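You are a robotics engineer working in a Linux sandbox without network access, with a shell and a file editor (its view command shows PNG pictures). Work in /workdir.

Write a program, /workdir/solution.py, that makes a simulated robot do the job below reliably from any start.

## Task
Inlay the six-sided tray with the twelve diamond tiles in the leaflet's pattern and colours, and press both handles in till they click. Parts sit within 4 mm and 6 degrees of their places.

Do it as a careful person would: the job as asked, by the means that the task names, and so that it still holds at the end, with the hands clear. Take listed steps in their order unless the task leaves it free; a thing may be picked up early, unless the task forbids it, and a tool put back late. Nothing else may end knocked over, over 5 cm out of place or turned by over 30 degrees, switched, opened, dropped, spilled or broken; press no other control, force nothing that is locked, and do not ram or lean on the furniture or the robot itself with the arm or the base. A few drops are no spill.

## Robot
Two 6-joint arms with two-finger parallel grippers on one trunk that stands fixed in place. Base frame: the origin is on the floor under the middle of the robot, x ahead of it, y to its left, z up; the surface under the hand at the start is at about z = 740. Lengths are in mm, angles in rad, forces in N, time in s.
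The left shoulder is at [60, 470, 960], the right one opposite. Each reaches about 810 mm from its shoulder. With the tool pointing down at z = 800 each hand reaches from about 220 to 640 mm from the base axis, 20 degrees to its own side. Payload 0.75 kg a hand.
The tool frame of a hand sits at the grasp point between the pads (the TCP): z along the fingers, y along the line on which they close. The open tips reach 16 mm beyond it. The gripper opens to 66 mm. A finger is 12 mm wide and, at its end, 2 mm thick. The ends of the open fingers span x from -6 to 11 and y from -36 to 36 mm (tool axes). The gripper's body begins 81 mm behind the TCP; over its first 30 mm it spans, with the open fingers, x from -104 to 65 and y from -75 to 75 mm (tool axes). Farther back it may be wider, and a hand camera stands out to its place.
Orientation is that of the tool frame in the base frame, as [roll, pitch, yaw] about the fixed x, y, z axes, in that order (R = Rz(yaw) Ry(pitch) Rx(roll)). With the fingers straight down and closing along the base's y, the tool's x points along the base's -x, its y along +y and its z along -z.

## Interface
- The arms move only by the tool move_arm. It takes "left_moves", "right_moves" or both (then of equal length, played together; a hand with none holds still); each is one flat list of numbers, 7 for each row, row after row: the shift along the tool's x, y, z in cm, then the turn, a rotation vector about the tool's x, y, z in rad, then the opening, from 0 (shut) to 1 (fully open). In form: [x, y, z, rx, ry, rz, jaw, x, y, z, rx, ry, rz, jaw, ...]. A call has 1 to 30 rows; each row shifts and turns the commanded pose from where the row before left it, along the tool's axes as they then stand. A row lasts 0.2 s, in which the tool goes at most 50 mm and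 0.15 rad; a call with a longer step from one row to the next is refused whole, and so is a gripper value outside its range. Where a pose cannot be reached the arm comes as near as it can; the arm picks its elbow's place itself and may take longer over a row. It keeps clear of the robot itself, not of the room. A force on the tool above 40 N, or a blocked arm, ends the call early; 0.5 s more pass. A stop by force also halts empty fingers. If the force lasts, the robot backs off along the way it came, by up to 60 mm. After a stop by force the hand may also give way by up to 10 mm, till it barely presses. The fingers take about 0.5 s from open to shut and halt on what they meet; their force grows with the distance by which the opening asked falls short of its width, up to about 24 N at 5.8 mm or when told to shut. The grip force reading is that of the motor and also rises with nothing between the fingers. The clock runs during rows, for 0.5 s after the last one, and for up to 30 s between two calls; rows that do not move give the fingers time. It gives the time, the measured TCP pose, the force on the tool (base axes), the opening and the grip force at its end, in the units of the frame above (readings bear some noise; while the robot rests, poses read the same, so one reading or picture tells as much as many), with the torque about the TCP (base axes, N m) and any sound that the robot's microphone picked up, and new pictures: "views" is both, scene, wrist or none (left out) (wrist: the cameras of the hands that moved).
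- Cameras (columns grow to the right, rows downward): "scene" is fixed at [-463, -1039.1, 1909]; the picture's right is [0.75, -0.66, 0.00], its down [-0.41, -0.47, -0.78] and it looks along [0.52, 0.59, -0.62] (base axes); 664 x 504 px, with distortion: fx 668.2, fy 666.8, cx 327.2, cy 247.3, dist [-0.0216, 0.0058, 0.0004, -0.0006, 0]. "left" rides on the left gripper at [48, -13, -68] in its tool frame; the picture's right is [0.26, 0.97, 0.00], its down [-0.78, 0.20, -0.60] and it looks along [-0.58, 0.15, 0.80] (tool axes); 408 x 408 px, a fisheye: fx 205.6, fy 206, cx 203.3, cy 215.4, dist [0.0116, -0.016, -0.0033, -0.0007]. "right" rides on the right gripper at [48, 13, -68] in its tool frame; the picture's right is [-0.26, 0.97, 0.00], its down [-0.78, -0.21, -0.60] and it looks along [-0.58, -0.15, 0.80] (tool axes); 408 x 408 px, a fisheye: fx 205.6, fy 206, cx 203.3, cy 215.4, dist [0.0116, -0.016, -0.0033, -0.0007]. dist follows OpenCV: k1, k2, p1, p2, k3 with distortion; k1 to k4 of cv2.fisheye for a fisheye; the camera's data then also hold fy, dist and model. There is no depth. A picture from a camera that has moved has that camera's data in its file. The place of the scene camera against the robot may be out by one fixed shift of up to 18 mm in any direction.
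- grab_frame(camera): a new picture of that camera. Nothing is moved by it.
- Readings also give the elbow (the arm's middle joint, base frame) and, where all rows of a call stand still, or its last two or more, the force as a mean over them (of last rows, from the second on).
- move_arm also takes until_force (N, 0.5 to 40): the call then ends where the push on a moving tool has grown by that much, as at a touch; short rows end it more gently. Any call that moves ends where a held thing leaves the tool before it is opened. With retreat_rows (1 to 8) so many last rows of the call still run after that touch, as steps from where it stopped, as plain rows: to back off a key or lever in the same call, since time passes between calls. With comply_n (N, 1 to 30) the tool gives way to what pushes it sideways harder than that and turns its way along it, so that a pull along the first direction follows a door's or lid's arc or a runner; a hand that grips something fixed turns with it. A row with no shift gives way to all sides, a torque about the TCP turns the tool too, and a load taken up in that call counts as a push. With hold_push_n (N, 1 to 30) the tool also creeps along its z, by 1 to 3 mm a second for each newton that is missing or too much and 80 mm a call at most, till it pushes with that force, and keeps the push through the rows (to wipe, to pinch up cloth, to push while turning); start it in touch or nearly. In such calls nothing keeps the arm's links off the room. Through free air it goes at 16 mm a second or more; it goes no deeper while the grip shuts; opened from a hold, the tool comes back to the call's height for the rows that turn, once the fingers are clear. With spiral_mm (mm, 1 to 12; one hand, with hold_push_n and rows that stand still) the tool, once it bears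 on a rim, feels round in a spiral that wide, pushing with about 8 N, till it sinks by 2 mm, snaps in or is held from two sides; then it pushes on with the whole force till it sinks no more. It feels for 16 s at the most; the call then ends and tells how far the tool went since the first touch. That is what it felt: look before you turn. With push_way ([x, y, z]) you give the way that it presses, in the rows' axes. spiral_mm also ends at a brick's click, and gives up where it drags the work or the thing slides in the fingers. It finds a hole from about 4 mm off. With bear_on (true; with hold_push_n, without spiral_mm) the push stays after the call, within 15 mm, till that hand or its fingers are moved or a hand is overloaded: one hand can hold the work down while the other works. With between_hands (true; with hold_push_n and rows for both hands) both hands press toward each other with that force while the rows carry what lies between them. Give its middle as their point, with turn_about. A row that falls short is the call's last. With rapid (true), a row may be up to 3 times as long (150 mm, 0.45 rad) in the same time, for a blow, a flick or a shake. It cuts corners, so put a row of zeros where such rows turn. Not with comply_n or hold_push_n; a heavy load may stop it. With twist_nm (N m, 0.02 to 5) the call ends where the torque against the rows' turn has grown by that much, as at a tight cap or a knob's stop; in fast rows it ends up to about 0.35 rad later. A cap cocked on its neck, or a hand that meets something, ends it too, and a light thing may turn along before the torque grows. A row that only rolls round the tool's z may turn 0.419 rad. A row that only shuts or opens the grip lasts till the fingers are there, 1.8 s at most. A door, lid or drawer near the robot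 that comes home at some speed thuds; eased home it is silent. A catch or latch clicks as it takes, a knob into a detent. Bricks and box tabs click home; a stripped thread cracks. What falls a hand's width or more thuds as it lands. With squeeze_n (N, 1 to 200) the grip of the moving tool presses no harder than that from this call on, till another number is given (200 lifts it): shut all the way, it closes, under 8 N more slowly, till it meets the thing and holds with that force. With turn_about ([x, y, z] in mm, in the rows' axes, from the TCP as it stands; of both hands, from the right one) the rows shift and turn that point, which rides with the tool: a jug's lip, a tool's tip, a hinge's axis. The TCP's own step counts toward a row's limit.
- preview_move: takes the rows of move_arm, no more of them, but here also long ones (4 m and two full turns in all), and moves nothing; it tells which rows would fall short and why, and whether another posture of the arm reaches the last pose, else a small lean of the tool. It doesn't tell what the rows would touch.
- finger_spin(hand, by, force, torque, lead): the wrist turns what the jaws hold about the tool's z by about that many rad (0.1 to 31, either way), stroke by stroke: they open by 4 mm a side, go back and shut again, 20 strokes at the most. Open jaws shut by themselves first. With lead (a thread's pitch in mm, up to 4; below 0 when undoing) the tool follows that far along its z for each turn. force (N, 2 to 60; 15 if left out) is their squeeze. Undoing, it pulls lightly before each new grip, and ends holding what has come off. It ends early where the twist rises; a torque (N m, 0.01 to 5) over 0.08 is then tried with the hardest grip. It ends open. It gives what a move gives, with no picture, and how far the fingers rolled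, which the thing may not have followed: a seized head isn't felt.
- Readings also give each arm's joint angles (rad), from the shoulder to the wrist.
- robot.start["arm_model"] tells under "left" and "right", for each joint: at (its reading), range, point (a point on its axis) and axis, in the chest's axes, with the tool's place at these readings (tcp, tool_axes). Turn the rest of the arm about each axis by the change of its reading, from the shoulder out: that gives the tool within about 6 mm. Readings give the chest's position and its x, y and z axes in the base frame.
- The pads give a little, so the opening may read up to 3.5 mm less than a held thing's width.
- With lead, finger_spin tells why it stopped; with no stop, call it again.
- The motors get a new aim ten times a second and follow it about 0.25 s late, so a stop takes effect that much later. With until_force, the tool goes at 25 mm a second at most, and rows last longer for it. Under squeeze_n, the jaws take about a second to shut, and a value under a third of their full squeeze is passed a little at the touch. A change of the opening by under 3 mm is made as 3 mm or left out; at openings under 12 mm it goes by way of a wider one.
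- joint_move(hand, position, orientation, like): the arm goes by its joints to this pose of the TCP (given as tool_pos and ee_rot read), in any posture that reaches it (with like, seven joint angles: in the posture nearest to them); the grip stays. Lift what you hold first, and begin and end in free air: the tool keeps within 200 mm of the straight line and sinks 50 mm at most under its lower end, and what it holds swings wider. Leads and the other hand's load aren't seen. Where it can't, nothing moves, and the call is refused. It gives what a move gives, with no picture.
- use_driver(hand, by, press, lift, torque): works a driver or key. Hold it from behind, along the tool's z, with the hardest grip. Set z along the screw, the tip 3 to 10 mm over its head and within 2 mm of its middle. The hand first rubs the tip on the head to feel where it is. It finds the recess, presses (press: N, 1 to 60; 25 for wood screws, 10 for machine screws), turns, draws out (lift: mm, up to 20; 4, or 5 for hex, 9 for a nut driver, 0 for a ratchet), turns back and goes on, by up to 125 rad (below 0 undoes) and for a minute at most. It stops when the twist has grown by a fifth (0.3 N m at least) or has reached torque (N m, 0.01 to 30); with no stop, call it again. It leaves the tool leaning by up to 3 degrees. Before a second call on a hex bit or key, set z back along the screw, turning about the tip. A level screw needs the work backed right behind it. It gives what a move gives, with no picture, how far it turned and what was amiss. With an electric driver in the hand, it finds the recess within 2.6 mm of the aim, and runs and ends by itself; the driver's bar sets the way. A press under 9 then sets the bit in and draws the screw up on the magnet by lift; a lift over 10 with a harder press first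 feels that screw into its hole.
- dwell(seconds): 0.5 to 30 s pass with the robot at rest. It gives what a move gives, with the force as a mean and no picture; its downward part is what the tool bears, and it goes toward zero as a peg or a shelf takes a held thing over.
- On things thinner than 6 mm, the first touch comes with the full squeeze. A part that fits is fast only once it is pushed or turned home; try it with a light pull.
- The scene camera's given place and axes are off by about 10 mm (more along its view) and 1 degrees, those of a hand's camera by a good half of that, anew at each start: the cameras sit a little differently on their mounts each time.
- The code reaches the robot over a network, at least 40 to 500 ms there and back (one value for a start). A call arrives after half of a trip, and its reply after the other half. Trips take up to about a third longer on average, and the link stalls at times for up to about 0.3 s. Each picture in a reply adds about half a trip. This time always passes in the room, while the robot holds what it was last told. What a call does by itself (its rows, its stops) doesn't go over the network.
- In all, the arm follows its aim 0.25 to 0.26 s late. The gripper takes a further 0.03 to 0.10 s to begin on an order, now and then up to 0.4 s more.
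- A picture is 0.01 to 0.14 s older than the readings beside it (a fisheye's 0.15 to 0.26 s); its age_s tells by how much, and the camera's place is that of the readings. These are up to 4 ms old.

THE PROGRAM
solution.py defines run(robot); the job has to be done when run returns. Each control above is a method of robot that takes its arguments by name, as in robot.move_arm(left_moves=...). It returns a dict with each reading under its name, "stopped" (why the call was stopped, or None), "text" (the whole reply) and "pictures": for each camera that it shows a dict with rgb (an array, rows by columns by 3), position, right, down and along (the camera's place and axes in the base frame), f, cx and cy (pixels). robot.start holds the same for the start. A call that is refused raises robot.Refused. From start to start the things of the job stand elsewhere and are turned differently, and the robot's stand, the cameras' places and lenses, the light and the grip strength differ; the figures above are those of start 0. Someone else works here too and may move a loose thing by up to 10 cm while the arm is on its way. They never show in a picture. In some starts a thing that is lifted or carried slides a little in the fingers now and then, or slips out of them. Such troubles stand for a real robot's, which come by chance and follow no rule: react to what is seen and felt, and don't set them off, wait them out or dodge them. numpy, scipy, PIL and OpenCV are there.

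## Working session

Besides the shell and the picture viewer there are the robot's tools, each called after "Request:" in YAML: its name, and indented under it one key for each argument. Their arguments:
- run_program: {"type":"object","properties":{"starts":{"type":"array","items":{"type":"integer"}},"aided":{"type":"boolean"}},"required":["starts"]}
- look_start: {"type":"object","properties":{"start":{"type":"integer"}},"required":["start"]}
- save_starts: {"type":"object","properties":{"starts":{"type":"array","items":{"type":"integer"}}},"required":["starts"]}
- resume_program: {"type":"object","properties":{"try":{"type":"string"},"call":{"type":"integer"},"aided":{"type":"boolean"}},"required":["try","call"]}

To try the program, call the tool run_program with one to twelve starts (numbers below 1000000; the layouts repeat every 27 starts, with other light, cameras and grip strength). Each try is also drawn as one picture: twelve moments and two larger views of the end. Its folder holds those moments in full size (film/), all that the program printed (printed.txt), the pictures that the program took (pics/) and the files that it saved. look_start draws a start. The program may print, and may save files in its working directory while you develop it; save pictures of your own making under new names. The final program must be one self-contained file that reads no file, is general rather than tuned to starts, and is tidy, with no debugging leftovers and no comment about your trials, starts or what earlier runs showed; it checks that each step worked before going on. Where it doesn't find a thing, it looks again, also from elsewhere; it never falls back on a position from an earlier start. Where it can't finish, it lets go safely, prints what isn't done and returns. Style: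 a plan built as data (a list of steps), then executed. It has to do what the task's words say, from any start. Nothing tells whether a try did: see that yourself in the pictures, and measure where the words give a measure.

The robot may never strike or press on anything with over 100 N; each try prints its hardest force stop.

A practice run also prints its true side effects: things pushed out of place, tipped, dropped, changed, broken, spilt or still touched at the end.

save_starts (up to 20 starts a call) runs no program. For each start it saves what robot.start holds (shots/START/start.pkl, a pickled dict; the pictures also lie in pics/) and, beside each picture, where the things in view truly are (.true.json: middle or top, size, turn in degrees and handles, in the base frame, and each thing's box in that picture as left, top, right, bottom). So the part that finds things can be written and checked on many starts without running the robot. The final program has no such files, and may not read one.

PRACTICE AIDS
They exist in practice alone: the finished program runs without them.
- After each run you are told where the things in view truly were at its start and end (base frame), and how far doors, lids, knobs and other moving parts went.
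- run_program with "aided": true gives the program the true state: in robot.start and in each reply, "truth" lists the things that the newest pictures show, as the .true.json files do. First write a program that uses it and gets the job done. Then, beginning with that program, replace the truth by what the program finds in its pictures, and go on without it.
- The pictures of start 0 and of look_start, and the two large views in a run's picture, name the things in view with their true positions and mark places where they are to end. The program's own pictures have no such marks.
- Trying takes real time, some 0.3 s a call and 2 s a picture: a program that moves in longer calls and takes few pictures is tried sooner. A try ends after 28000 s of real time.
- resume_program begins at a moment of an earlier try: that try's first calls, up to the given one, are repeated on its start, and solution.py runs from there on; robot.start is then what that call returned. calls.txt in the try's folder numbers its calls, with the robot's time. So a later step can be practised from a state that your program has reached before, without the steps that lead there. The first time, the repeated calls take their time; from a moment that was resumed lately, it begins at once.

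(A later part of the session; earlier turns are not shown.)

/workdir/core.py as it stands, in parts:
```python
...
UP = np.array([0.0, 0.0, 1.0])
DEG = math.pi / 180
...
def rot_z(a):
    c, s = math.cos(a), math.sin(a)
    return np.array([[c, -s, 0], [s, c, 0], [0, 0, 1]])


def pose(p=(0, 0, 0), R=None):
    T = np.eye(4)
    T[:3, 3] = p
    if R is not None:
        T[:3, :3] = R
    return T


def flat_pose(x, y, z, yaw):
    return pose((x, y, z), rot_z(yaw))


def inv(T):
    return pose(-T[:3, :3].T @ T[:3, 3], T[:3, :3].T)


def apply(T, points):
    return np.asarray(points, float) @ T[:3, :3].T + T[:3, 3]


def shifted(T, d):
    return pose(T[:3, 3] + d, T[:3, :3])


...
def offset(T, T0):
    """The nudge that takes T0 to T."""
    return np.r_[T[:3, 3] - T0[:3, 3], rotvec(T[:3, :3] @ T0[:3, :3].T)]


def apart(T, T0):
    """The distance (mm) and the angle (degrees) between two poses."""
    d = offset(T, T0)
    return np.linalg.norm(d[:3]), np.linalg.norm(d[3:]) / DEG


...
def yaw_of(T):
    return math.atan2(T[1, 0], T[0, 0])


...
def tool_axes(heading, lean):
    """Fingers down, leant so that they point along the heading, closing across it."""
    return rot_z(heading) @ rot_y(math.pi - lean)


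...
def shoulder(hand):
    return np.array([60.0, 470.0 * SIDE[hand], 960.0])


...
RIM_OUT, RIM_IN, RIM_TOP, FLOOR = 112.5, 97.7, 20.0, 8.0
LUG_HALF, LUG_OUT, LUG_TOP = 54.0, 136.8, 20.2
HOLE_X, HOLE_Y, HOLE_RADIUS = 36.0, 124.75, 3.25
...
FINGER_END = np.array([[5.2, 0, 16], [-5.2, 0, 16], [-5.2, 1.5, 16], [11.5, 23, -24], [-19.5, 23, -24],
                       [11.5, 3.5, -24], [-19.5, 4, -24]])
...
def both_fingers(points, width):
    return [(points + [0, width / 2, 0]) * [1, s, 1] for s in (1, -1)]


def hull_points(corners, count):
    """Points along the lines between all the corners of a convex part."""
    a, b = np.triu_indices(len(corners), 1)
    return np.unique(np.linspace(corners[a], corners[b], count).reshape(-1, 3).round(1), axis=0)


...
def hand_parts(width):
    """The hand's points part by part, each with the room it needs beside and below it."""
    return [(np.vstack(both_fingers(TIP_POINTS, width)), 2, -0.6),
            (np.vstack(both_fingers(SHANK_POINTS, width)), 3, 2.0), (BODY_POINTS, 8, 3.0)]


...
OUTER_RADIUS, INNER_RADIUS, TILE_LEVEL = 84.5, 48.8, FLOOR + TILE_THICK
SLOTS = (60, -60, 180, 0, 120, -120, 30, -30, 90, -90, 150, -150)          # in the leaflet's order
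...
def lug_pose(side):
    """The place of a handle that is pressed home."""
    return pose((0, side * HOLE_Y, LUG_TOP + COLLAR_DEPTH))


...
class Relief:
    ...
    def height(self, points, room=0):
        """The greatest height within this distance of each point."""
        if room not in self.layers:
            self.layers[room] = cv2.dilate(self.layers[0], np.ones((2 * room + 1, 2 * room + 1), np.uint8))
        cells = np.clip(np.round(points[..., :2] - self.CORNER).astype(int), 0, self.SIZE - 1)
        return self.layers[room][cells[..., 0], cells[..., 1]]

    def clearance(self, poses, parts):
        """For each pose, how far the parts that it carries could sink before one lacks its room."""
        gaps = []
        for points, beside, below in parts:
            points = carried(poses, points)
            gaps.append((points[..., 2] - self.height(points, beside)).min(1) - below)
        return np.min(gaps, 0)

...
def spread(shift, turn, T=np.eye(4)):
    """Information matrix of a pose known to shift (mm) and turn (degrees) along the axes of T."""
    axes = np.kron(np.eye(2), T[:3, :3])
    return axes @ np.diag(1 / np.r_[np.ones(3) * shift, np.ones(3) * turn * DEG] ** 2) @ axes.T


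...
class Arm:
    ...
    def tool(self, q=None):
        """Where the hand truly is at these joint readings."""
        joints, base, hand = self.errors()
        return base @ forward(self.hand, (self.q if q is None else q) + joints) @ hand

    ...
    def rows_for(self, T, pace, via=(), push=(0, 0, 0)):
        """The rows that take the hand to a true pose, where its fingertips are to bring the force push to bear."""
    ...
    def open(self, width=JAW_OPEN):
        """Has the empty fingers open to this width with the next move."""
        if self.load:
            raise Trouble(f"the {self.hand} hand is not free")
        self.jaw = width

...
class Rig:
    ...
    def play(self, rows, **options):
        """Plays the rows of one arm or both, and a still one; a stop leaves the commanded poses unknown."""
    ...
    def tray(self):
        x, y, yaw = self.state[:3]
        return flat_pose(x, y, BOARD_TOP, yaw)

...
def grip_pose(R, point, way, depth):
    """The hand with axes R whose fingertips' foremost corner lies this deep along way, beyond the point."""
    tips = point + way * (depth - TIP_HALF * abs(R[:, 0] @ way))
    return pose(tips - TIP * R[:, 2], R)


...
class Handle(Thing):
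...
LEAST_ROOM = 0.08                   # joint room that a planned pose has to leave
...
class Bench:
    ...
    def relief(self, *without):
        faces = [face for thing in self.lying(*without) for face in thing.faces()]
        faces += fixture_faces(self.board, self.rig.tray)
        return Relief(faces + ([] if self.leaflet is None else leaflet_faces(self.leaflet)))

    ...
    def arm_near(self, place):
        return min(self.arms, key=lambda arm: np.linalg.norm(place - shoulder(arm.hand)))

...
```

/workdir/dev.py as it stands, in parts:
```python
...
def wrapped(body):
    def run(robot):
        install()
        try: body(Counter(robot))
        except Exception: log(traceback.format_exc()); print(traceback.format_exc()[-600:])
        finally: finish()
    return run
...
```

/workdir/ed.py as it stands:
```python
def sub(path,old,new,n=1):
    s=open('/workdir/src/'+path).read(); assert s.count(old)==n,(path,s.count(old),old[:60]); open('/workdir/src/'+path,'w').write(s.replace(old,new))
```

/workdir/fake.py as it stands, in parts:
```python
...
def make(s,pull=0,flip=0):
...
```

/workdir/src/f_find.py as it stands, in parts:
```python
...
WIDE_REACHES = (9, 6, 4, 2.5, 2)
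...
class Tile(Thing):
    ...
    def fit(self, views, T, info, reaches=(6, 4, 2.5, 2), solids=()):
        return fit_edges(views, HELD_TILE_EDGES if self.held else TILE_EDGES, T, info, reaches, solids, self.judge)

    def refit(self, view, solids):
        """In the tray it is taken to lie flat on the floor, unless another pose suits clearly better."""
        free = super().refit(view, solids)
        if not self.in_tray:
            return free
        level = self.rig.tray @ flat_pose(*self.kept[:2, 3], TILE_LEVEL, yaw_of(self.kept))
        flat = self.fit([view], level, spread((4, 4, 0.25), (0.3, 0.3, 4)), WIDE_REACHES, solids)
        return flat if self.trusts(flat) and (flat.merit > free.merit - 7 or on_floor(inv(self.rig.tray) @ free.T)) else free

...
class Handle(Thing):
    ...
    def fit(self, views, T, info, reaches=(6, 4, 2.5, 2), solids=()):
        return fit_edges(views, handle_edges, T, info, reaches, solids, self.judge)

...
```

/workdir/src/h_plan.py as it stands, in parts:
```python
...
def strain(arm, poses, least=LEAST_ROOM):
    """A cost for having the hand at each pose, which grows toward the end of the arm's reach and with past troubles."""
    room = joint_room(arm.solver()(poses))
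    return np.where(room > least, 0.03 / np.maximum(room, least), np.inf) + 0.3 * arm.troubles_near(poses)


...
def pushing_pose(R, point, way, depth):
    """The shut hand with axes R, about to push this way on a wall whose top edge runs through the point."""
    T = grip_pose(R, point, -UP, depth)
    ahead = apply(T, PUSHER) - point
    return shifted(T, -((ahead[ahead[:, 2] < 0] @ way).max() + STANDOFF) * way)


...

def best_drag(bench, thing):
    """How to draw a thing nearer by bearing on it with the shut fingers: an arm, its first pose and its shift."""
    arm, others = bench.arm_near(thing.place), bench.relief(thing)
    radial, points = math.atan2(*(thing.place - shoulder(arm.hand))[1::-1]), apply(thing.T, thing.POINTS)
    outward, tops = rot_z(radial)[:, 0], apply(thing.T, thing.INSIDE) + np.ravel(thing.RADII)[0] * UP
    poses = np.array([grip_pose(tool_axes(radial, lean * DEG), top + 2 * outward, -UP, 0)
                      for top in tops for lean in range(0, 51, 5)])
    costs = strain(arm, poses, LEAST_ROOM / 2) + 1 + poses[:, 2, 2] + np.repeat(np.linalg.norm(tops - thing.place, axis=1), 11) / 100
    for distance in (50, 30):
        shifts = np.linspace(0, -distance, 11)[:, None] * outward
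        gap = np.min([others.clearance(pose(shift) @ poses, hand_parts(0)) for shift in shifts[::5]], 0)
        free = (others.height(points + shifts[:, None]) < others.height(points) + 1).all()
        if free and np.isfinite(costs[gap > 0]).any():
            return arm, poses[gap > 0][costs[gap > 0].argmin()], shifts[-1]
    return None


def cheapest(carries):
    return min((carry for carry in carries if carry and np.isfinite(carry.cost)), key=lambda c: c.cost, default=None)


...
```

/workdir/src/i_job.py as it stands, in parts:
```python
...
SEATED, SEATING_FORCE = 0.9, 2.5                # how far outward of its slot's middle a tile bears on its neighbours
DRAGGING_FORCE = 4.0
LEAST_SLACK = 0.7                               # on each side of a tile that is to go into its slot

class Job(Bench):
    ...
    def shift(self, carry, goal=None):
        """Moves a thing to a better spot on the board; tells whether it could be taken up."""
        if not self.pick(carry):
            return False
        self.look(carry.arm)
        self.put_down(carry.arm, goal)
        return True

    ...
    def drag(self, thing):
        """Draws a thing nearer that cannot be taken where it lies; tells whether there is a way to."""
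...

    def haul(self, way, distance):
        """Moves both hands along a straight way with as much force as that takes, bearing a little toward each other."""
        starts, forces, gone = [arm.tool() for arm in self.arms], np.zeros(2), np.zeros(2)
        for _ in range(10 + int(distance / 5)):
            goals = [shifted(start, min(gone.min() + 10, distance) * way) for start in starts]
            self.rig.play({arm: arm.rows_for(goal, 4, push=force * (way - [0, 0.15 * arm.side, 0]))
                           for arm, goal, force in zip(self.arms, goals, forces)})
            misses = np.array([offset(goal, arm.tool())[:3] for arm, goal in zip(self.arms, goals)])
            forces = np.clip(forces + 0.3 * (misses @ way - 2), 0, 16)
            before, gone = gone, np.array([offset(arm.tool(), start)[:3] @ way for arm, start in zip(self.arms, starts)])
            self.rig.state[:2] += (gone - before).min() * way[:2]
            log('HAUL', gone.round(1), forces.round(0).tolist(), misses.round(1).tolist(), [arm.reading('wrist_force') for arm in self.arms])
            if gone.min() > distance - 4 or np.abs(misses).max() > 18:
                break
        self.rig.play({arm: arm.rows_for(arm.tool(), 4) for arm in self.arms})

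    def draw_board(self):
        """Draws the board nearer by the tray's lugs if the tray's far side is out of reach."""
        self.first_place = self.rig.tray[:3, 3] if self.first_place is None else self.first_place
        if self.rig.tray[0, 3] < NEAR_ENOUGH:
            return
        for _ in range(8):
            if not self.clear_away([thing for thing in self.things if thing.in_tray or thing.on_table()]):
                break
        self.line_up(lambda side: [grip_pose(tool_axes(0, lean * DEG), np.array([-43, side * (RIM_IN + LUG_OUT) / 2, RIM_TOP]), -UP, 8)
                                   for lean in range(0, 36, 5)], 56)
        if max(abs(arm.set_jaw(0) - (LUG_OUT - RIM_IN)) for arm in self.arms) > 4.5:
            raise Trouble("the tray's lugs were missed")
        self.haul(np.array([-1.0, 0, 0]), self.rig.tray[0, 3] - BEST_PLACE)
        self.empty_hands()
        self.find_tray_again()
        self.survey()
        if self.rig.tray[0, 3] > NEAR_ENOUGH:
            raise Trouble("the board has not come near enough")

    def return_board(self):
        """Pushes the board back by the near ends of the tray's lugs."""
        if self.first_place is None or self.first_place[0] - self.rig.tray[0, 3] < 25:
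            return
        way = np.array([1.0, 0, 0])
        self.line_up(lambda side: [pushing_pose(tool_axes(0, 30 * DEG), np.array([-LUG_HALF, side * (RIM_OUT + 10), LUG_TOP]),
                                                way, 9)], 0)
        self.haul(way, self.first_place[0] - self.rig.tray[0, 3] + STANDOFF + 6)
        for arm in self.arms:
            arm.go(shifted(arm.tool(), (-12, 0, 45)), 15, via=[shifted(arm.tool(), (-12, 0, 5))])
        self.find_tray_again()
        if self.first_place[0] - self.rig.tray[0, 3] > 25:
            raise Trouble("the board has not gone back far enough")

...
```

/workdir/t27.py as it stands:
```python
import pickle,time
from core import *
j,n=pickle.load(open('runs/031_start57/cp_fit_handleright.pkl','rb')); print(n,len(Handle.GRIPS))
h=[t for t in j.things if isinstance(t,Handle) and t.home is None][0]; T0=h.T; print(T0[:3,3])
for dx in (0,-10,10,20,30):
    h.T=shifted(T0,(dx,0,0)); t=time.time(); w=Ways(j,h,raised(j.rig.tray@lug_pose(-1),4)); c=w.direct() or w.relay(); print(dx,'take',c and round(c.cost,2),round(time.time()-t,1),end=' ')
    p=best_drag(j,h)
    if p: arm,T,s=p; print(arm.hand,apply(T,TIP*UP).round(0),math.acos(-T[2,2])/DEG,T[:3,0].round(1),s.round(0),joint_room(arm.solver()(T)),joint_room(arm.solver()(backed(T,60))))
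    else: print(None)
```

```bash
cd /workdir && grep -E "HAUL|return_board|spot_tray" runs/032_start57/log.txt | awk '$1>2800 && $1<3070' | cut -c1-170; grep -h -E "HAUL" runs/031_start57/log.txt runs/031_start5/log.txt | awk '$1>1200' | cut -c1-170 | awk 'NR%2==0'
```

```text
2809 > return_board 
2845 HAUL [5.1 1.8] [1.0, 2.0] [[4.9, 0.6, 3.1], [8.2, -3.3, 2.7]] [[-5.3, 2.1, 1.5], [-7.7, -5.3, 1.9]]
2847 HAUL [5.6 1.8] [2.0, 4.0] [[6.1, 0.4, 2.5], [9.9, -4.4, 2.0]] [[-9.0, 3.6, 2.2], [-10.7, -5.9, 2.7]]
2849 HAUL [5.8 1.9] [3.0, 7.0] [[6.0, 0.4, 2.6], [10.0, -4.8, 1.5]] [[-9.9, 3.3, 1.5], [-10.8, -4.8, 1.0]]
2851 HAUL [6.4 2.5] [4.0, 9.0] [[5.5, 0.6, 2.3], [9.4, -5.0, 1.2]] [[-10.2, 3.2, 0.6], [-12.3, -4.6, 0.8]]
2854 HAUL [8.3 4.8] [5.0, 11.0] [[4.2, 0.3, 1.5], [7.7, -5.2, 0.2]] [[-9.9, 1.7, 0.7], [-13.9, -4.6, 0.2]]
2856 HAUL [10.8  7.5] [6.0, 12.0] [[3.9, 0.2, 2.6], [7.2, -5.4, 0.3]] [[-9.7, 3.0, 1.2], [-15.9, -7.7, 2.8]]
2858 HAUL [15.4 12.9] [6.0, 13.0] [[2.1, 0.3, 0.4], [4.6, -5.7, -1.6]] [[-9.4, 2.7, 0.7], [-15.2, -5.3, 2.0]]
2860 HAUL [20.7 19. ] [6.0, 14.0] [[2.2, 0.4, 1.0], [3.9, -5.8, -1.0]] [[-8.4, 2.4, 1.3], [-17.1, -6.1, 1.8]]
2862 HAUL [24.7 31.1] [6.0, 12.0] [[4.3, 1.4, 1.4], [-2.1, -5.5, -6.6]] [[-11.8, 2.4, 0.5], [-15.9, -5.7, 5.7]]
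2864 HAUL [26.7 66.1] [8.0, 2.0] [[8.0, 1.9, 3.9], [-31.5, 18.2, -9.2]] [[-15.0, 2.9, 1.2], [-1.8, -3.5, 1.9]]
2883   < spot_tray  = [(503.5,75.6,753.7 y1.3 t0.4) 0.55] 
2883 ! return_board Trouble('the board has not gone back far enough')
2888  < spot_tray  = [(501.5,84.6,756.0 y0.3 t2.2) 0.47] 
2939 > return_board 
2975 HAUL [6.4 5.4] [0.0, 1.0] [[3.6, 0.7, 0.6], [4.6, -4.6, -3.1]] [[-4.2, 2.0, 0.4], [-6.1, -4.5, 3.2]]
2977 HAUL [6.8 7.1] [2.0, 3.0] [[8.6, 1.4, 3.8], [8.2, -6.0, -4.2]] [[-10.3, 1.9, 1.6], [-10.6, -8.5, 7.3]]
2979 HAUL [7.2 7.7] [5.0, 5.0] [[9.5, 1.9, 5.0], [9.1, -6.2, -4.0]] [[-12.4, 2.6, 1.6], [-16.2, -10.5, 9.3]]
2981 HAUL [8.5 9.7] [7.0, 6.0] [[8.7, 1.8, 4.2], [7.6, -7.1, -4.7]] [[-12.9, 2.0, 0.3], [-13.2, -8.3, 7.5]]
2983 HAUL [10.5 14.7] [9.0, 7.0] [[8.0, 1.9, 2.9], [3.9, -7.0, -6.3]] [[-18.3, 4.2, 1.9], [-12.0, -5.9, 9.9]]
2985 HAUL [10.4 39. ] [11.0, 1.0] [[10.2, 1.6, 4.6], [-18.4, 8.9, -8.1]] [[-19.7, 5.1, 4.2], [-1.5, -1.8, 0.0]]
3004   < spot_tray  = [(507.9,76.2,752.2 y-0.6 t1.7) 0.45] 
3004 ! return_board Trouble('the board has not gone back far enough')
3009  < spot_tray  = [(504.1,85.8,756.5 y0.6 t2.8) 0.48] 
3060 > return_board 
2491 HAUL [7.1 4.3] [2.0, 4.0] [[6.9, 3.1, 3.2], [9.7, -4.9, 2.1]] [[-8.2, 3.6, 1.3], [-6.5, -2.8, 2.0]]
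2495 HAUL [8.7 5.8] [5.0, 8.0] [[5.5, 3.4, 1.9], [8.5, -6.1, 1.4]] [[-10.1, 1.1, 0.0], [-10.6, -3.1, -0.7]]
2499 HAUL [11.5  8.8] [7.0, 12.0] [[5.1, 3.5, 2.3], [7.8, -6.4, 0.2]] [[-8.2, 1.4, -1.3], [-15.2, -4.8, 1.1]]
2504 HAUL [26. 27.] [6.0, 11.0] [[-1.5, 2.4, -1.1], [-2.5, -3.2, -2.6]] [[-7.7, 0.2, 0.7], [-11.3, -2.9, 1.3]]
2508 HAUL [37.1 38.6] [7.0, 12.0] [[2.5, 5.2, -0.2], [1.0, -3.1, -1.0]] [[-11.2, 2.3, 1.9], [-15.0, -4.0, 0.5]]
2512 HAUL [48.9 51.2] [8.0, 12.0] [[3.9, 5.0, 0.9], [1.7, -3.9, -0.8]] [[-11.1, 1.5, 1.8], [-14.0, -4.4, 0.4]]
2516 HAUL [60.8 64. ] [10.0, 11.0] [[3.1, 5.1, 0.9], [-0.1, -2.4, -1.7]] [[-13.0, 3.5, 1.4], [-13.9, -4.1, 1.7]]
2521 HAUL [74.7 77. ] [10.0, 10.0] [[3.7, 4.9, 0.8], [1.5, -3.3, -0.7]] [[-14.5, 1.2, 1.9], [-12.1, -4.7, 0.7]]
2525 HAUL [88.9 90.6] [11.0, 10.0] [[3.1, 4.2, 1.6], [1.5, -3.1, -0.3]] [[-14.7, 1.7, 2.6], [-12.2, -5.0, 0.5]]
2530 HAUL [103.5 104.5] [11.0, 10.0] [[3.0, 5.2, 0.7], [2.1, -2.5, 1.0]] [[-14.7, 2.7, 2.2], [-14.3, -5.0, 0.7]]
2534 HAUL [118.6 118.1] [12.0, 10.0] [[3.5, 4.8, 1.7], [4.1, -5.0, -0.2]] [[-15.3, 3.3, 2.5], [-13.4, -5.3, 1.6]]
1284 HAUL [3.9 5.3] [1.0, 1.0] [[6.1, 2.7, 1.9], [4.7, -1.1, 2.4]] [[-3.5, 2.1, 0.1], [-5.2, -2.7, 0.6]]
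1288 HAUL [5.1 5.6] [6.0, 5.0] [[9.6, 4.6, 2.6], [9.1, -4.3, 3.6]] [[-9.0, 2.4, 1.8], [-10.3, -0.9, -1.2]]
1292 HAUL [9.2 9.4] [9.0, 8.0] [[6.3, 5.1, 1.3], [6.0, -5.5, 0.7]] [[-11.4, 3.0, 1.1], [-12.1, -0.9, -0.2]]
1296 HAUL [20.9 21.6] [11.0, 9.0] [[3.6, 5.4, -1.3], [2.9, -4.9, 1.1]] [[-14.3, 2.6, 1.6], [-12.2, -2.1, 0.7]]
1300 HAUL [34.7 35. ] [11.0, 10.0] [[2.3, 4.9, -1.5], [1.9, -3.6, 0.0]] [[-12.7, 2.6, 0.7], [-13.0, -1.9, 0.9]]
1304 HAUL [51. 51.] [11.0, 9.0] [[1.7, 5.7, -1.2], [1.7, -4.1, 1.0]] [[-12.6, 3.0, 1.1], [-12.5, -1.7, 1.1]]
1308 HAUL [66.1 66.1] [11.0, 10.0] [[2.1, 5.6, -1.9], [2.1, -3.2, 1.2]] [[-13.8, 1.9, 0.7], [-12.4, -2.3, 1.5]]
1312 HAUL [75.6 75.5] [12.0, 10.0] [[1.9, 4.6, -1.2], [2.0, -4.1, -1.0]] [[-13.1, 3.2, 1.3], [-13.9, -2.3, 0.2]]
```

```bash
cd /workdir && sed -n 1,27p src/c_shapes.py; grep -n "^def tool_axes" -A5 src/*.py; grep -n "FINGER_END =" -B3 -A14 src/c_shapes.py; sed -n 205,217p src/c_shapes.py
```

```text
# ---------------------------------------------------------------- the things' shapes

TABLE_TOP, BOARD_TOP, BOARD_HALF = 740.0, 755.0, (175.0, 430.0)
TRAY_ON_BOARD = 20.0                        # the tray's middle lies this far beyond the board's
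RIM_OUT, RIM_IN, RIM_TOP, FLOOR = 112.5, 97.7, 20.0, 8.0
LUG_HALF, LUG_OUT, LUG_TOP = 54.0, 136.8, 20.2
HOLE_X, HOLE_Y, HOLE_RADIUS = 36.0, 124.75, 3.25
TILE_LONG, TILE_SHORT, TILE_THICK = 47.8, 27.6, 12.0      # half diagonals
TILE_WIDTH = 2 * TILE_LONG * TILE_SHORT / math.hypot(TILE_LONG, TILE_SHORT)
TILE_CORNERS = np.array([[TILE_LONG, 0], [0, TILE_SHORT], [-TILE_LONG, 0], [0, -TILE_SHORT]])


def hexagon(apothem):
    a = np.arange(6) * 60 * DEG
    return np.c_[np.cos(a), np.sin(a)] * apothem / math.cos(30 * DEG)


def rectangle(x0, x1, y0, y1):
    (x0, x1), (y0, y1) = sorted((x0, x1)), sorted((y0, y1))
    return np.array([[x0, y0], [x1, y0], [x1, y1], [x0, y1]], float)


def at_height(outline, z):
    return np.c_[outline, np.full(len(outline), z)]


src/a_geom.py:112:def tool_axes(heading, lean):
src/a_geom.py-113-    """Fingers down, leant so that they point along the heading, closing across it."""
src/a_geom.py-114-    return rot_z(heading) @ rot_y(math.pi - lean)
src/a_geom.py-115-
170-
171-# The hand, in tool axes. The frame's x is put through the middle of the fingertips.
172-TIP, TIP_HALF, JAW_OPEN = 16.0, 5.2, 66.0
173:FINGER_END = np.array([[5.2, 0, 16], [-5.2, 0, 16], [-5.2, 1.5, 16], [11.5, 23, -24], [-19.5, 23, -24],
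174-                       [11.5, 3.5, -24], [-19.5, 4, -24]])
175-FINGER_ROOT = np.array([[11.5, 23, -22], [-19.5, 23, -24], [11.5, 3.5, -24], [-19.5, 4, -24], [17, 32, -27],
176-                        [-20, 36, -30], [19, 36, -45], [20, 12, -45], [-38, 9, -75], [-38, 45, -75],
177-                        [22, 9, -75], [22, 42, -70]])
178-
179-
180-def finger_edges(width):
181-    """The outline of both fingertips as the hand's camera sees it."""
182-    edges = []
183-    for s in (1, -1):
184-        near, far = np.array([TIP_HALF, s * (width / 2 + 0.1), TIP]), np.array([-TIP_HALF, s * width / 2, TIP - 0.3])
185-        edges += [edge(near, far, UP, step=1, spacing=0.8, trim=2),
186-                  edge(far, far + [-14.24, 4 * s, -40], [0, -s, 0], step=1, spacing=2),
187-                  edge(near, near + [3.3, 12.47 * s, -22], [1, s / 2, 0], step=1, spacing=1.5)]

FINGER_POINTS = hull_points(FINGER_END, 13)
TIP_POINTS = FINGER_POINTS[FINGER_POINTS[:, 2] > TIP - 10]
SHANK_POINTS = np.vstack([FINGER_POINTS[FINGER_POINTS[:, 2] <= TIP - 10][::2], hull_points(FINGER_ROOT, 3)])
BODY_POINTS = np.vstack([box_points((-40, 28), (-76, 76), (-105, -76), 5), box_points((-108, -30), (-40, 40), (-160, -81), 4),
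                         box_points((25, 62), (-35, 35), (-105, -55), 3), box_points((-50, 50), (-50, 50), (-240, -111), 4)])


def hand_parts(width):
    """The hand's points part by part, each with the room it needs beside and below it."""
    return [(np.vstack(both_fingers(TIP_POINTS, width)), 2, -0.6),
            (np.vstack(both_fingers(SHANK_POINTS, width)), 3, 2.0), (BODY_POINTS, 8, 3.0)]
```

```bash
cd /workdir && python - <<'E'
from ed import sub
s=open('src/h_plan.py').read(); a=s.index('def best_drag'); b=s.index('def cheapest')
open('src/h_plan.py','w').write(s[:a]+'''def best_drag(bench, thing):
    """How to draw a thing nearer by bearing on it with the shut fingers: an arm, its first pose and its shift."""
    arm, others = bench.arm_near(thing.place), bench.relief(thing)
    radial, points = math.atan2(*(thing.place - shoulder(arm.hand))[1::-1]), apply(thing.T, thing.POINTS)
    outward, tops = rot_z(radial)[:, 0], apply(thing.T, 0.9 * thing.INSIDE) + np.ravel(thing.RADII)[0] * UP
    poses = np.array([grip_pose(tool_axes(radial, lean * DEG), top + 11 * outward, -UP, 3)
                      for top in tops for lean in range(0, 55, 3)])
    aside = np.abs(np.cross(outward, poses[:, :3, 3] - thing.place)[:, 2])
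    costs, drags = strain(arm, poses, LEAST_ROOM / 2) + 1 + poses[:, 2, 2] + aside / 100, []
    for distance in (50, 35, 20):
        shifts = np.linspace(0, -distance, 11)[:, None] * outward
        gap = np.min([others.clearance(pose(shift) @ poses, hand_parts(0)) for shift in shifts[::5]], 0)
        if (others.height(points + shifts[:, None]) < others.height(points) + 1).all():
            drags += [(costs[k] - distance / 100, arm, poses[k], shifts[-1]) for k in np.flatnonzero((gap > 0) & (costs < 9))]
    return min(drags, key=lambda drag: drag[0])[1:] if drags else None


'''+s[b:])
s=open('src/i_job.py').read(); a=s.index('    def haul'); b=s.index('    def draw_board')
open('src/i_job.py','w').write(s[:a]+'''    def haul(self, way, distance):
        """Moves both hands along a straight way with as much force as that takes."""
        starts, forces, gone = [arm.tool() for arm in self.arms], np.zeros((2, 3)), np.zeros(2)
        for _ in range(10 + int(distance / 5)):
            goals = [shifted(start, min(gone.min() + 10, distance) * way) for start in starts]
            self.rig.play({arm: arm.rows_for(goal, 4, push=force) for arm, goal, force in zip(self.arms, goals, forces)})
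            misses = np.array([offset(goal, arm.tool())[:3] for arm, goal in zip(self.arms, goals)])
            forces = np.clip(forces + 0.3 * (misses - 2 * way), 5.5 * way - 5 - 5.5 * abs(way), 5.5 * way + 5 + 5.5 * abs(way))
            before, gone = gone, np.array([offset(arm.tool(), start)[:3] @ way for arm, start in zip(self.arms, starts)])
            self.rig.state[:2] += (gone - before).min() * way[:2]
            log('HAUL', gone.round(1), forces.round(0).tolist(), misses.round(1).tolist())
            if gone.min() > distance - 4 or np.abs(misses).max() > 18:
                break
        self.rig.play({arm: arm.rows_for(arm.tool(), 4) for arm in self.arms})

'''+s[b:])
sub('i_job.py','''            forces = np.clip(forces + 0.3 * (misses - 2 * way), 5.5 * way - 5 - 5.5 * abs(way), 5.5 * way + 5 + 5.5 * abs(way))''','''            forces = np.clip(forces + 0.3 * (misses - 2 * way), -HAULING_FORCE, HAULING_FORCE)''')
sub('i_job.py','''DRAGGING_FORCE = 4.0
''','''DRAGGING_FORCE, HAULING_FORCE = 4.0, np.array([16.0, 4.0, 5.0])
''')
sub('i_job.py','''pushing_pose(tool_axes(0, 30 * DEG), np.array([-LUG_HALF, side * (RIM_OUT + 10), LUG_TOP]),
                                                way, 9)], 0)''','''pushing_pose(tool_axes(0, 27 * DEG), np.array([-LUG_HALF, side * (HOLE_Y + 1), LUG_TOP]),
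                                                way, 13)], 0)''')
E
./build.sh; python t27.py; python - <<'E'
from fake import *
j=make(0,70)
j.things=[Handle(j.rig,'brass',j.rig.tray@lug_pose(s)) for s in(1,-1)]
T=j.rig.tray@pushing_pose(tool_axes(0,27*DEG),np.array([-LUG_HALF,HOLE_Y+1,LUG_TOP]),np.array([1.,0,0]),13)
for dy in(0,-3,-5):
  for dx in(0,4,6):
    P=apply(inv(j.rig.tray)@pose((dx,dy,0))@T,np.vstack(both_fingers(hull_points(FINGER_END,41),0)))
    print(dx,dy,'lowest',P[:,2].min().round(1),'front below lug top',P[P[:,2]<LUG_TOP,0].max().round(1),'inner y',P[P[:,2]<RIM_TOP,1].min().round(1),'front at bar',P[(P[:,2]>LUG_TOP+24),0].max().round(1))
E
```

```text
711 3984
[ 725.99855511 -212.12783531  747.8698124 ]
0 take None 0.6 right [ 736. -250.  755.] 39.0 [-0.7 -0.3 -0.6] [-47. -18.  -0.] 0.07040113482928967 0.15228612199137062
-10 take 6.3 0.6 right [ 726. -224.  754.] 39.0 [-0.7 -0.3 -0.6] [-47. -18.  -0.] 0.07637078133951802 0.15719832664274494
10 take None 0.4 right [ 746. -246.  755.] 45.00000000000001 [-0.7 -0.3 -0.7] [-19.  -7.  -0.] 0.07327671015539106 0.17780094552515688
20 take None 0.4 None
30 take None 0.4 None
0 0 lowest 7.2 front below lug top -58.5 inner y 117.2 front at bar -62.7
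4 0 lowest 7.2 front below lug top -54.5 inner y 117.2 front at bar -58.7
6 0 lowest 7.2 front below lug top -52.5 inner y 117.2 front at bar -56.7
0 -3 lowest 7.2 front below lug top -58.5 inner y 114.2 front at bar -62.7
4 -3 lowest 7.2 front below lug top -54.5 inner y 114.2 front at bar -58.7
6 -3 lowest 7.2 front below lug top -52.5 inner y 114.2 front at bar -56.7
0 -5 lowest 7.2 front below lug top -58.5 inner y 112.2 front at bar -62.7
4 -5 lowest 7.2 front below lug top -54.5 inner y 112.2 front at bar -58.7
6 -5 lowest 7.2 front below lug top -52.5 inner y 112.2 front at bar -56.7
```

Request:
resume_program:
  try: "031_start57"
  call: 711
  aided: true

```text
start 57: the program ran to its end; ended at 1830 s after 97 calls; force stops 0; side effects: none; picture: runs/033_start57/film.png
truly, at the start (base frame, mm): cream diamond tile middle [418.0, 305.0, 761.0], turned 122.0 degrees; cream diamond tile middle [626.0, -157.0, 761.0], turned -95.0 degrees; cream diamond tile middle [548.0, 427.0, 761.0], turned -88.0 degrees; cream diamond tile middle [544.0, -300.0, 761.0], turned 79.0 degrees; green diamond tile middle [551.0, -131.0, 761.0], turned 90.0 degrees; green diamond tile middle [626.0, 307.0, 761.0], turned -88.0 degrees; green diamond tile middle [622.0, -307.0, 761.0], turned 89.0 degrees; green diamond tile middle [460.0, 427.0, 761.0], turned -86.0 degrees; blue diamond tile middle [636.0, 427.0, 761.0], turned -88.0 degrees; blue diamond tile middle [435.0, -144.0, 761.0], turned 83.0 degrees; blue diamond tile middle [538.0, 307.0, 761.0], turned -86.0 degrees; blue diamond tile middle [460.0, -277.0, 761.0], turned -95.0 degrees; brass handle middle [710.0, 405.0, 781.0], turned 0.0 degrees; brass handle middle [756.0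, -218.0, 758.0], turned 2.0 degrees; inlay carrying board middle [575.0, 75.0, 753.0], turned -90.0 degrees; six-sided tray middle [595.0, 75.0, 765.0], turned -90.0 degrees
truly, at the end (base frame, mm): cream diamond tile middle [683.0, 81.0, 769.0], turned -89.0 degrees; cream diamond tile middle [601.0, 31.0, 769.0], turned -89.0 degrees; cream diamond tile middle [517.0, 77.0, 769.0], turned 91.0 degrees; cream diamond tile middle [599.0, 127.0, 769.0], turned -89.0 degrees; green diamond tile middle [559.0, 54.0, 769.0], turned 31.0 degrees; green diamond tile middle [557.0, 150.0, 769.0], turned -149.0 degrees; green diamond tile middle [643.0, 8.0, 769.0], turned -149.0 degrees; green diamond tile middle [641.0, 104.0, 769.0], turned 31.0 degrees; blue diamond tile middle [642.0, 56.0, 769.0], turned 151.0 degrees; blue diamond tile middle [561.0, 6.0, 769.0], turned 151.0 degrees; blue diamond tile middle [639.0, 153.0, 769.0], turned 151.0 degrees; blue diamond tile middle [558.0, 102.0, 769.0], turned 151.0 degrees; brass handle middle [599.0, 203.0, 789.0], turned -89.0 degrees; brass handle middle [605.0, -45.0, 789.0], turned -89.0 degrees
press the right handle in True
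see that the tiles still lie in their places True
put the board back True
take the hands clear True
```

```bash
cd /workdir; cut -c1-150 runs/033_start57/log.txt | grep -v -E "tray view|clear_away|set_jaw" | head -14;  grep -E "HAUL" runs/033_start57/log.txt | awk 'NR%3==0' | cut -c1-150; grep -E "FINAL|review|return_b" runs/033_start57/log.txt | cut -c1-100
```

```text
1580 > fit_handle  right
1580  > fetch 
1580   < relay  = None 
1580   > drag  brass(726.0,-212.1,747.9 y-90.1 t89.0)
1586     refind view0 brass(725.7,-212.5,748.0 y-89.3 t89.8) True (148, 190) [-0.3 -0.3  0.1] [1.2 0.8 0.8]
1590     go R (726.4,-253.5,792.3 y-158.8 t39.0) miss [1.2 0.1 3.4] [ 0.5 -0.5 -0. ] F [-1.7, 0.1, 1.7]
1592     go R (726.4,-253.5,777.3 y-158.8 t39.0) miss [-2.4  1.3 -4.2] [-0.1  0.6  0. ] F [0.8, -0.3, 0.2]
1594     go R (726.4,-253.5,767.3 y-158.8 t39.0) miss [0.  0.9 1.2] [-0.  -0.2  0.1] F [-1.6, -1.9, 3.0] push [-0. -0. -4.]
1607     go R (679.8,-271.6,767.3 y-158.8 t39.0) miss [0.5 0.7 9.2] [ 0.2 -0.3 -0.1] F [6.6, 2.6, 0.9] push [-0. -0. -4.]
1610     go R (679.8,-271.6,817.3 y-158.8 t39.0) miss [ 3.3  0.8 16.3] [ 0.8 -1.2 -0.1] F [3.3, 0.7, -1.7]
1610    > study  brass(725.7,-212.5,748.0 y-89.3 t89.8) [725.7, -212.5, 748.0]
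1616     < locate  = fit(689.8,-214.5,748.2 y-106.4 t90.0) 148/189 
1616    < study  = True 
1616   < drag  = True [1.1s]
1769 HAUL [6.1 3.7] [[4.0, 3.0, 2.0], [6.0, -3.0, 2.0]] [[6.3, 2.4, 2.4], [8.7, -3.2, 1.2]]
1775 HAUL [22.5 21.5] [[4.0, 1.0, 3.0], [8.0, -4.0, 2.0]] [[0.1, -2.6, -0.7], [1.2, 0.7, -0.9]]
1780 HAUL [43.8 44.6] [[4.0, 2.0, 3.0], [8.0, -4.0, 2.0]] [[3.1, 2.1, 0.2], [2.4, 1.4, 0.0]]
1787 HAUL [65.9 67. ] [[5.0, 2.0, 3.0], [8.0, -3.0, 1.0]] [[2.6, 0.2, 0.4], [1.4, 0.3, -0.6]]
1793 HAUL [87.5 88.5] [[6.0, 2.0, 4.0], [7.0, -3.0, 1.0]] [[2.2, -0.1, 0.8], [1.1, 0.3, -0.5]]
1800 HAUL [111.1 112.7] [[6.0, 2.0, 4.0], [6.0, -1.0, 1.0]] [[2.4, -0.8, 0.9], [0.7, 2.2, 0.4]]
1720 > review_inlay 
1730 > return_board 
1830 FINAL -120 blue out,side,z [ 1.1  1.8 -0. ] [ 0.  -0.  -0.2]
1830 FINAL -30 blue out,side,z [ 2.7  0.3 -0. ] [-0.   0.  -0.7]
1830 FINAL 60 blue out,side,z [ 0.3  0.1 -0. ] [ 0.  -0.   0.3]
1830 FINAL 150 blue out,side,z [-0.2  0.  -2.3] [-0.4  0.3 -0.9]
1830 FINAL -150 green out,side,z [-0.6  1.4  0. ] [ 0.  -0.  -0.7]
1830 FINAL -60 green out,side,z [ 0.1 -1.8 -0. ] [ 0.  -0.  -0.2]
1830 FINAL 120 green out,side,z [ 0.2 -0.5 -0.1] [-0.  -0.  -0.1]
1830 FINAL 30 green out,side,z [ 1.6 -1.5 -0. ] [ 0.   0.  -0.1]
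1830 FINAL 0 cream out,side,z [ 0.7 -0.4  0. ] [-0.  -0.  -0.2]
1830 FINAL 90 cream out,side,z [-0.2 -1.   0. ] [ 0.  -0.  -0.5]
1830 FINAL 180 cream out,side,z [0.1 0.  0.1] [-0.  0. -0.]
1830 FINAL -90 cream out,side,z [ 0.   0.9 -0. ] [0.  0.  0.2]
```

```bash
cd /workdir && awk '$1>=1720 && $1<=1730' runs/033_start57/log.txt | cut -c1-130
```

```text
1720    go R (478.4,-45.4,875.9 y-89.2 t20.0) miss [ 0.5 -0.   0. ] [-0.2  0.   0.1] F [1.2, 1.2, -1.5]
1720 > review_inlay 
1730   tray view12 219 247 [ 0.6  0.2 -0.2] [-0.09 -0.13  0.18]
1730   refind view12 blue(442.0,3.9,775.0 y150.6 t0.0) True (40, 42) [0.8 0.  2.1] [-0.8  0.1  0.2]
1730   refind view12 blue(523.3,153.5,775.0 y-28.9 t0.0) True (64, 64) [-1.1 -0.6  2.8] [-3.1  1.4  0.3]
1730   refind view12 green(523.9,5.8,775.0 y-149.4 t0.0) True (46, 47) [-0.6  0.6  1.1] [-0.1  0.8 -0.5]
1730   refind view12 green(439.1,152.4,774.9 y30.7 t0.0) True (72, 72) [ 0.  -0.4  1.3] [-0.3 -0.1  0. ]
1730   refind view12 cream(567.4,80.3,775.0 y-89.4 t0.0) True (61, 62) [ 0.2 -0.  -0.4] [-1.3 -0.5 -0.5]
1730   refind view12 cream(397.5,78.2,775.1 y-89.2 t0.0) True (72, 72) [-0.2 -0.4 -1.2] [-0.2  0.5  0.1]
1730   refind view12 blue(527.2,54.5,775.0 y-29.8 t0.0) True (55, 72) [ 1.  -2.5  1.1] [-1.6  1.7 -0.5]
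1730   refind view12 green(526.2,104.0,775.0 y-149.3 t0.0) True (61, 64) [1.8 0.1 0.1] [-1.2  4.  -0.2]
1730   refind view12 blue(439.6,103.1,772.7 y-30.1 t0.5) True (54, 72) [ 0.  -0.1 -0. ] [-0.  -0.2  0. ]
1730   refind view12 cream(482.4,128.0,775.0 y90.3 t0.0) True (72, 72) [ 0.1 -0.  -0.9] [-0.1 -1.3  0. ]
1730   refind view12 green(441.5,53.5,775.0 y30.2 t0.0) True (64, 64) [ 0.3 -0.3 -0.7] [-1.1  1.1 -0.7]
1730   refind view12 cream(483.7,30.6,775.0 y91.0 t0.0) True (43, 44) [ 0.4 -0.5 -0.3] [-1.2 -0.8  0.1]
1730 > lay_tile  60
1730 > lay_tile  -60
1730 > lay_tile  180
1730 > lay_tile  0
1730 > lay_tile  120
1730 > lay_tile  -120
1730 > lay_tile  30
1730 > lay_tile  -30
1730 > lay_tile  90
1730 > lay_tile  -90
1730 > lay_tile  150
1730 > lay_tile  -150
1730 > return_board 
```

```bash
cd /workdir && python - <<'E'
from ed import sub
sub('f_find.py','''        level = self.rig.tray @ flat_pose(*self.kept[:2, 3], TILE_LEVEL, yaw_of(self.kept))
        flat = self.fit([view], level, spread((4, 4, 0.25), (0.3, 0.3, 4)), WIDE_REACHES, solids)
''','''        starts = [flat_pose(*self.kept[:2, 3], TILE_LEVEL, yaw_of(self.kept))]
        starts += [T for T in map(slot_pose, SLOTS) if apart(T, self.kept)[0] < 8]
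        flat = max((self.fit([view], self.rig.tray @ T, spread((4, 4, 0.25), (0.3, 0.3, 4)), WIDE_REACHES, solids)
                    for T in starts), key=lambda fit: fit.merit)
''')
E
./build.sh; cat > solution.py <<'E'
import sys; sys.path.insert(0,'/workdir')
from dev import *
run=wrapped(full)
E
python -c "import solution"; du -sh runs; df -h /workdir | tail -1
```

```text
5.2G	runs
/dev/vda        252G  6.9G   75G   9% /
```

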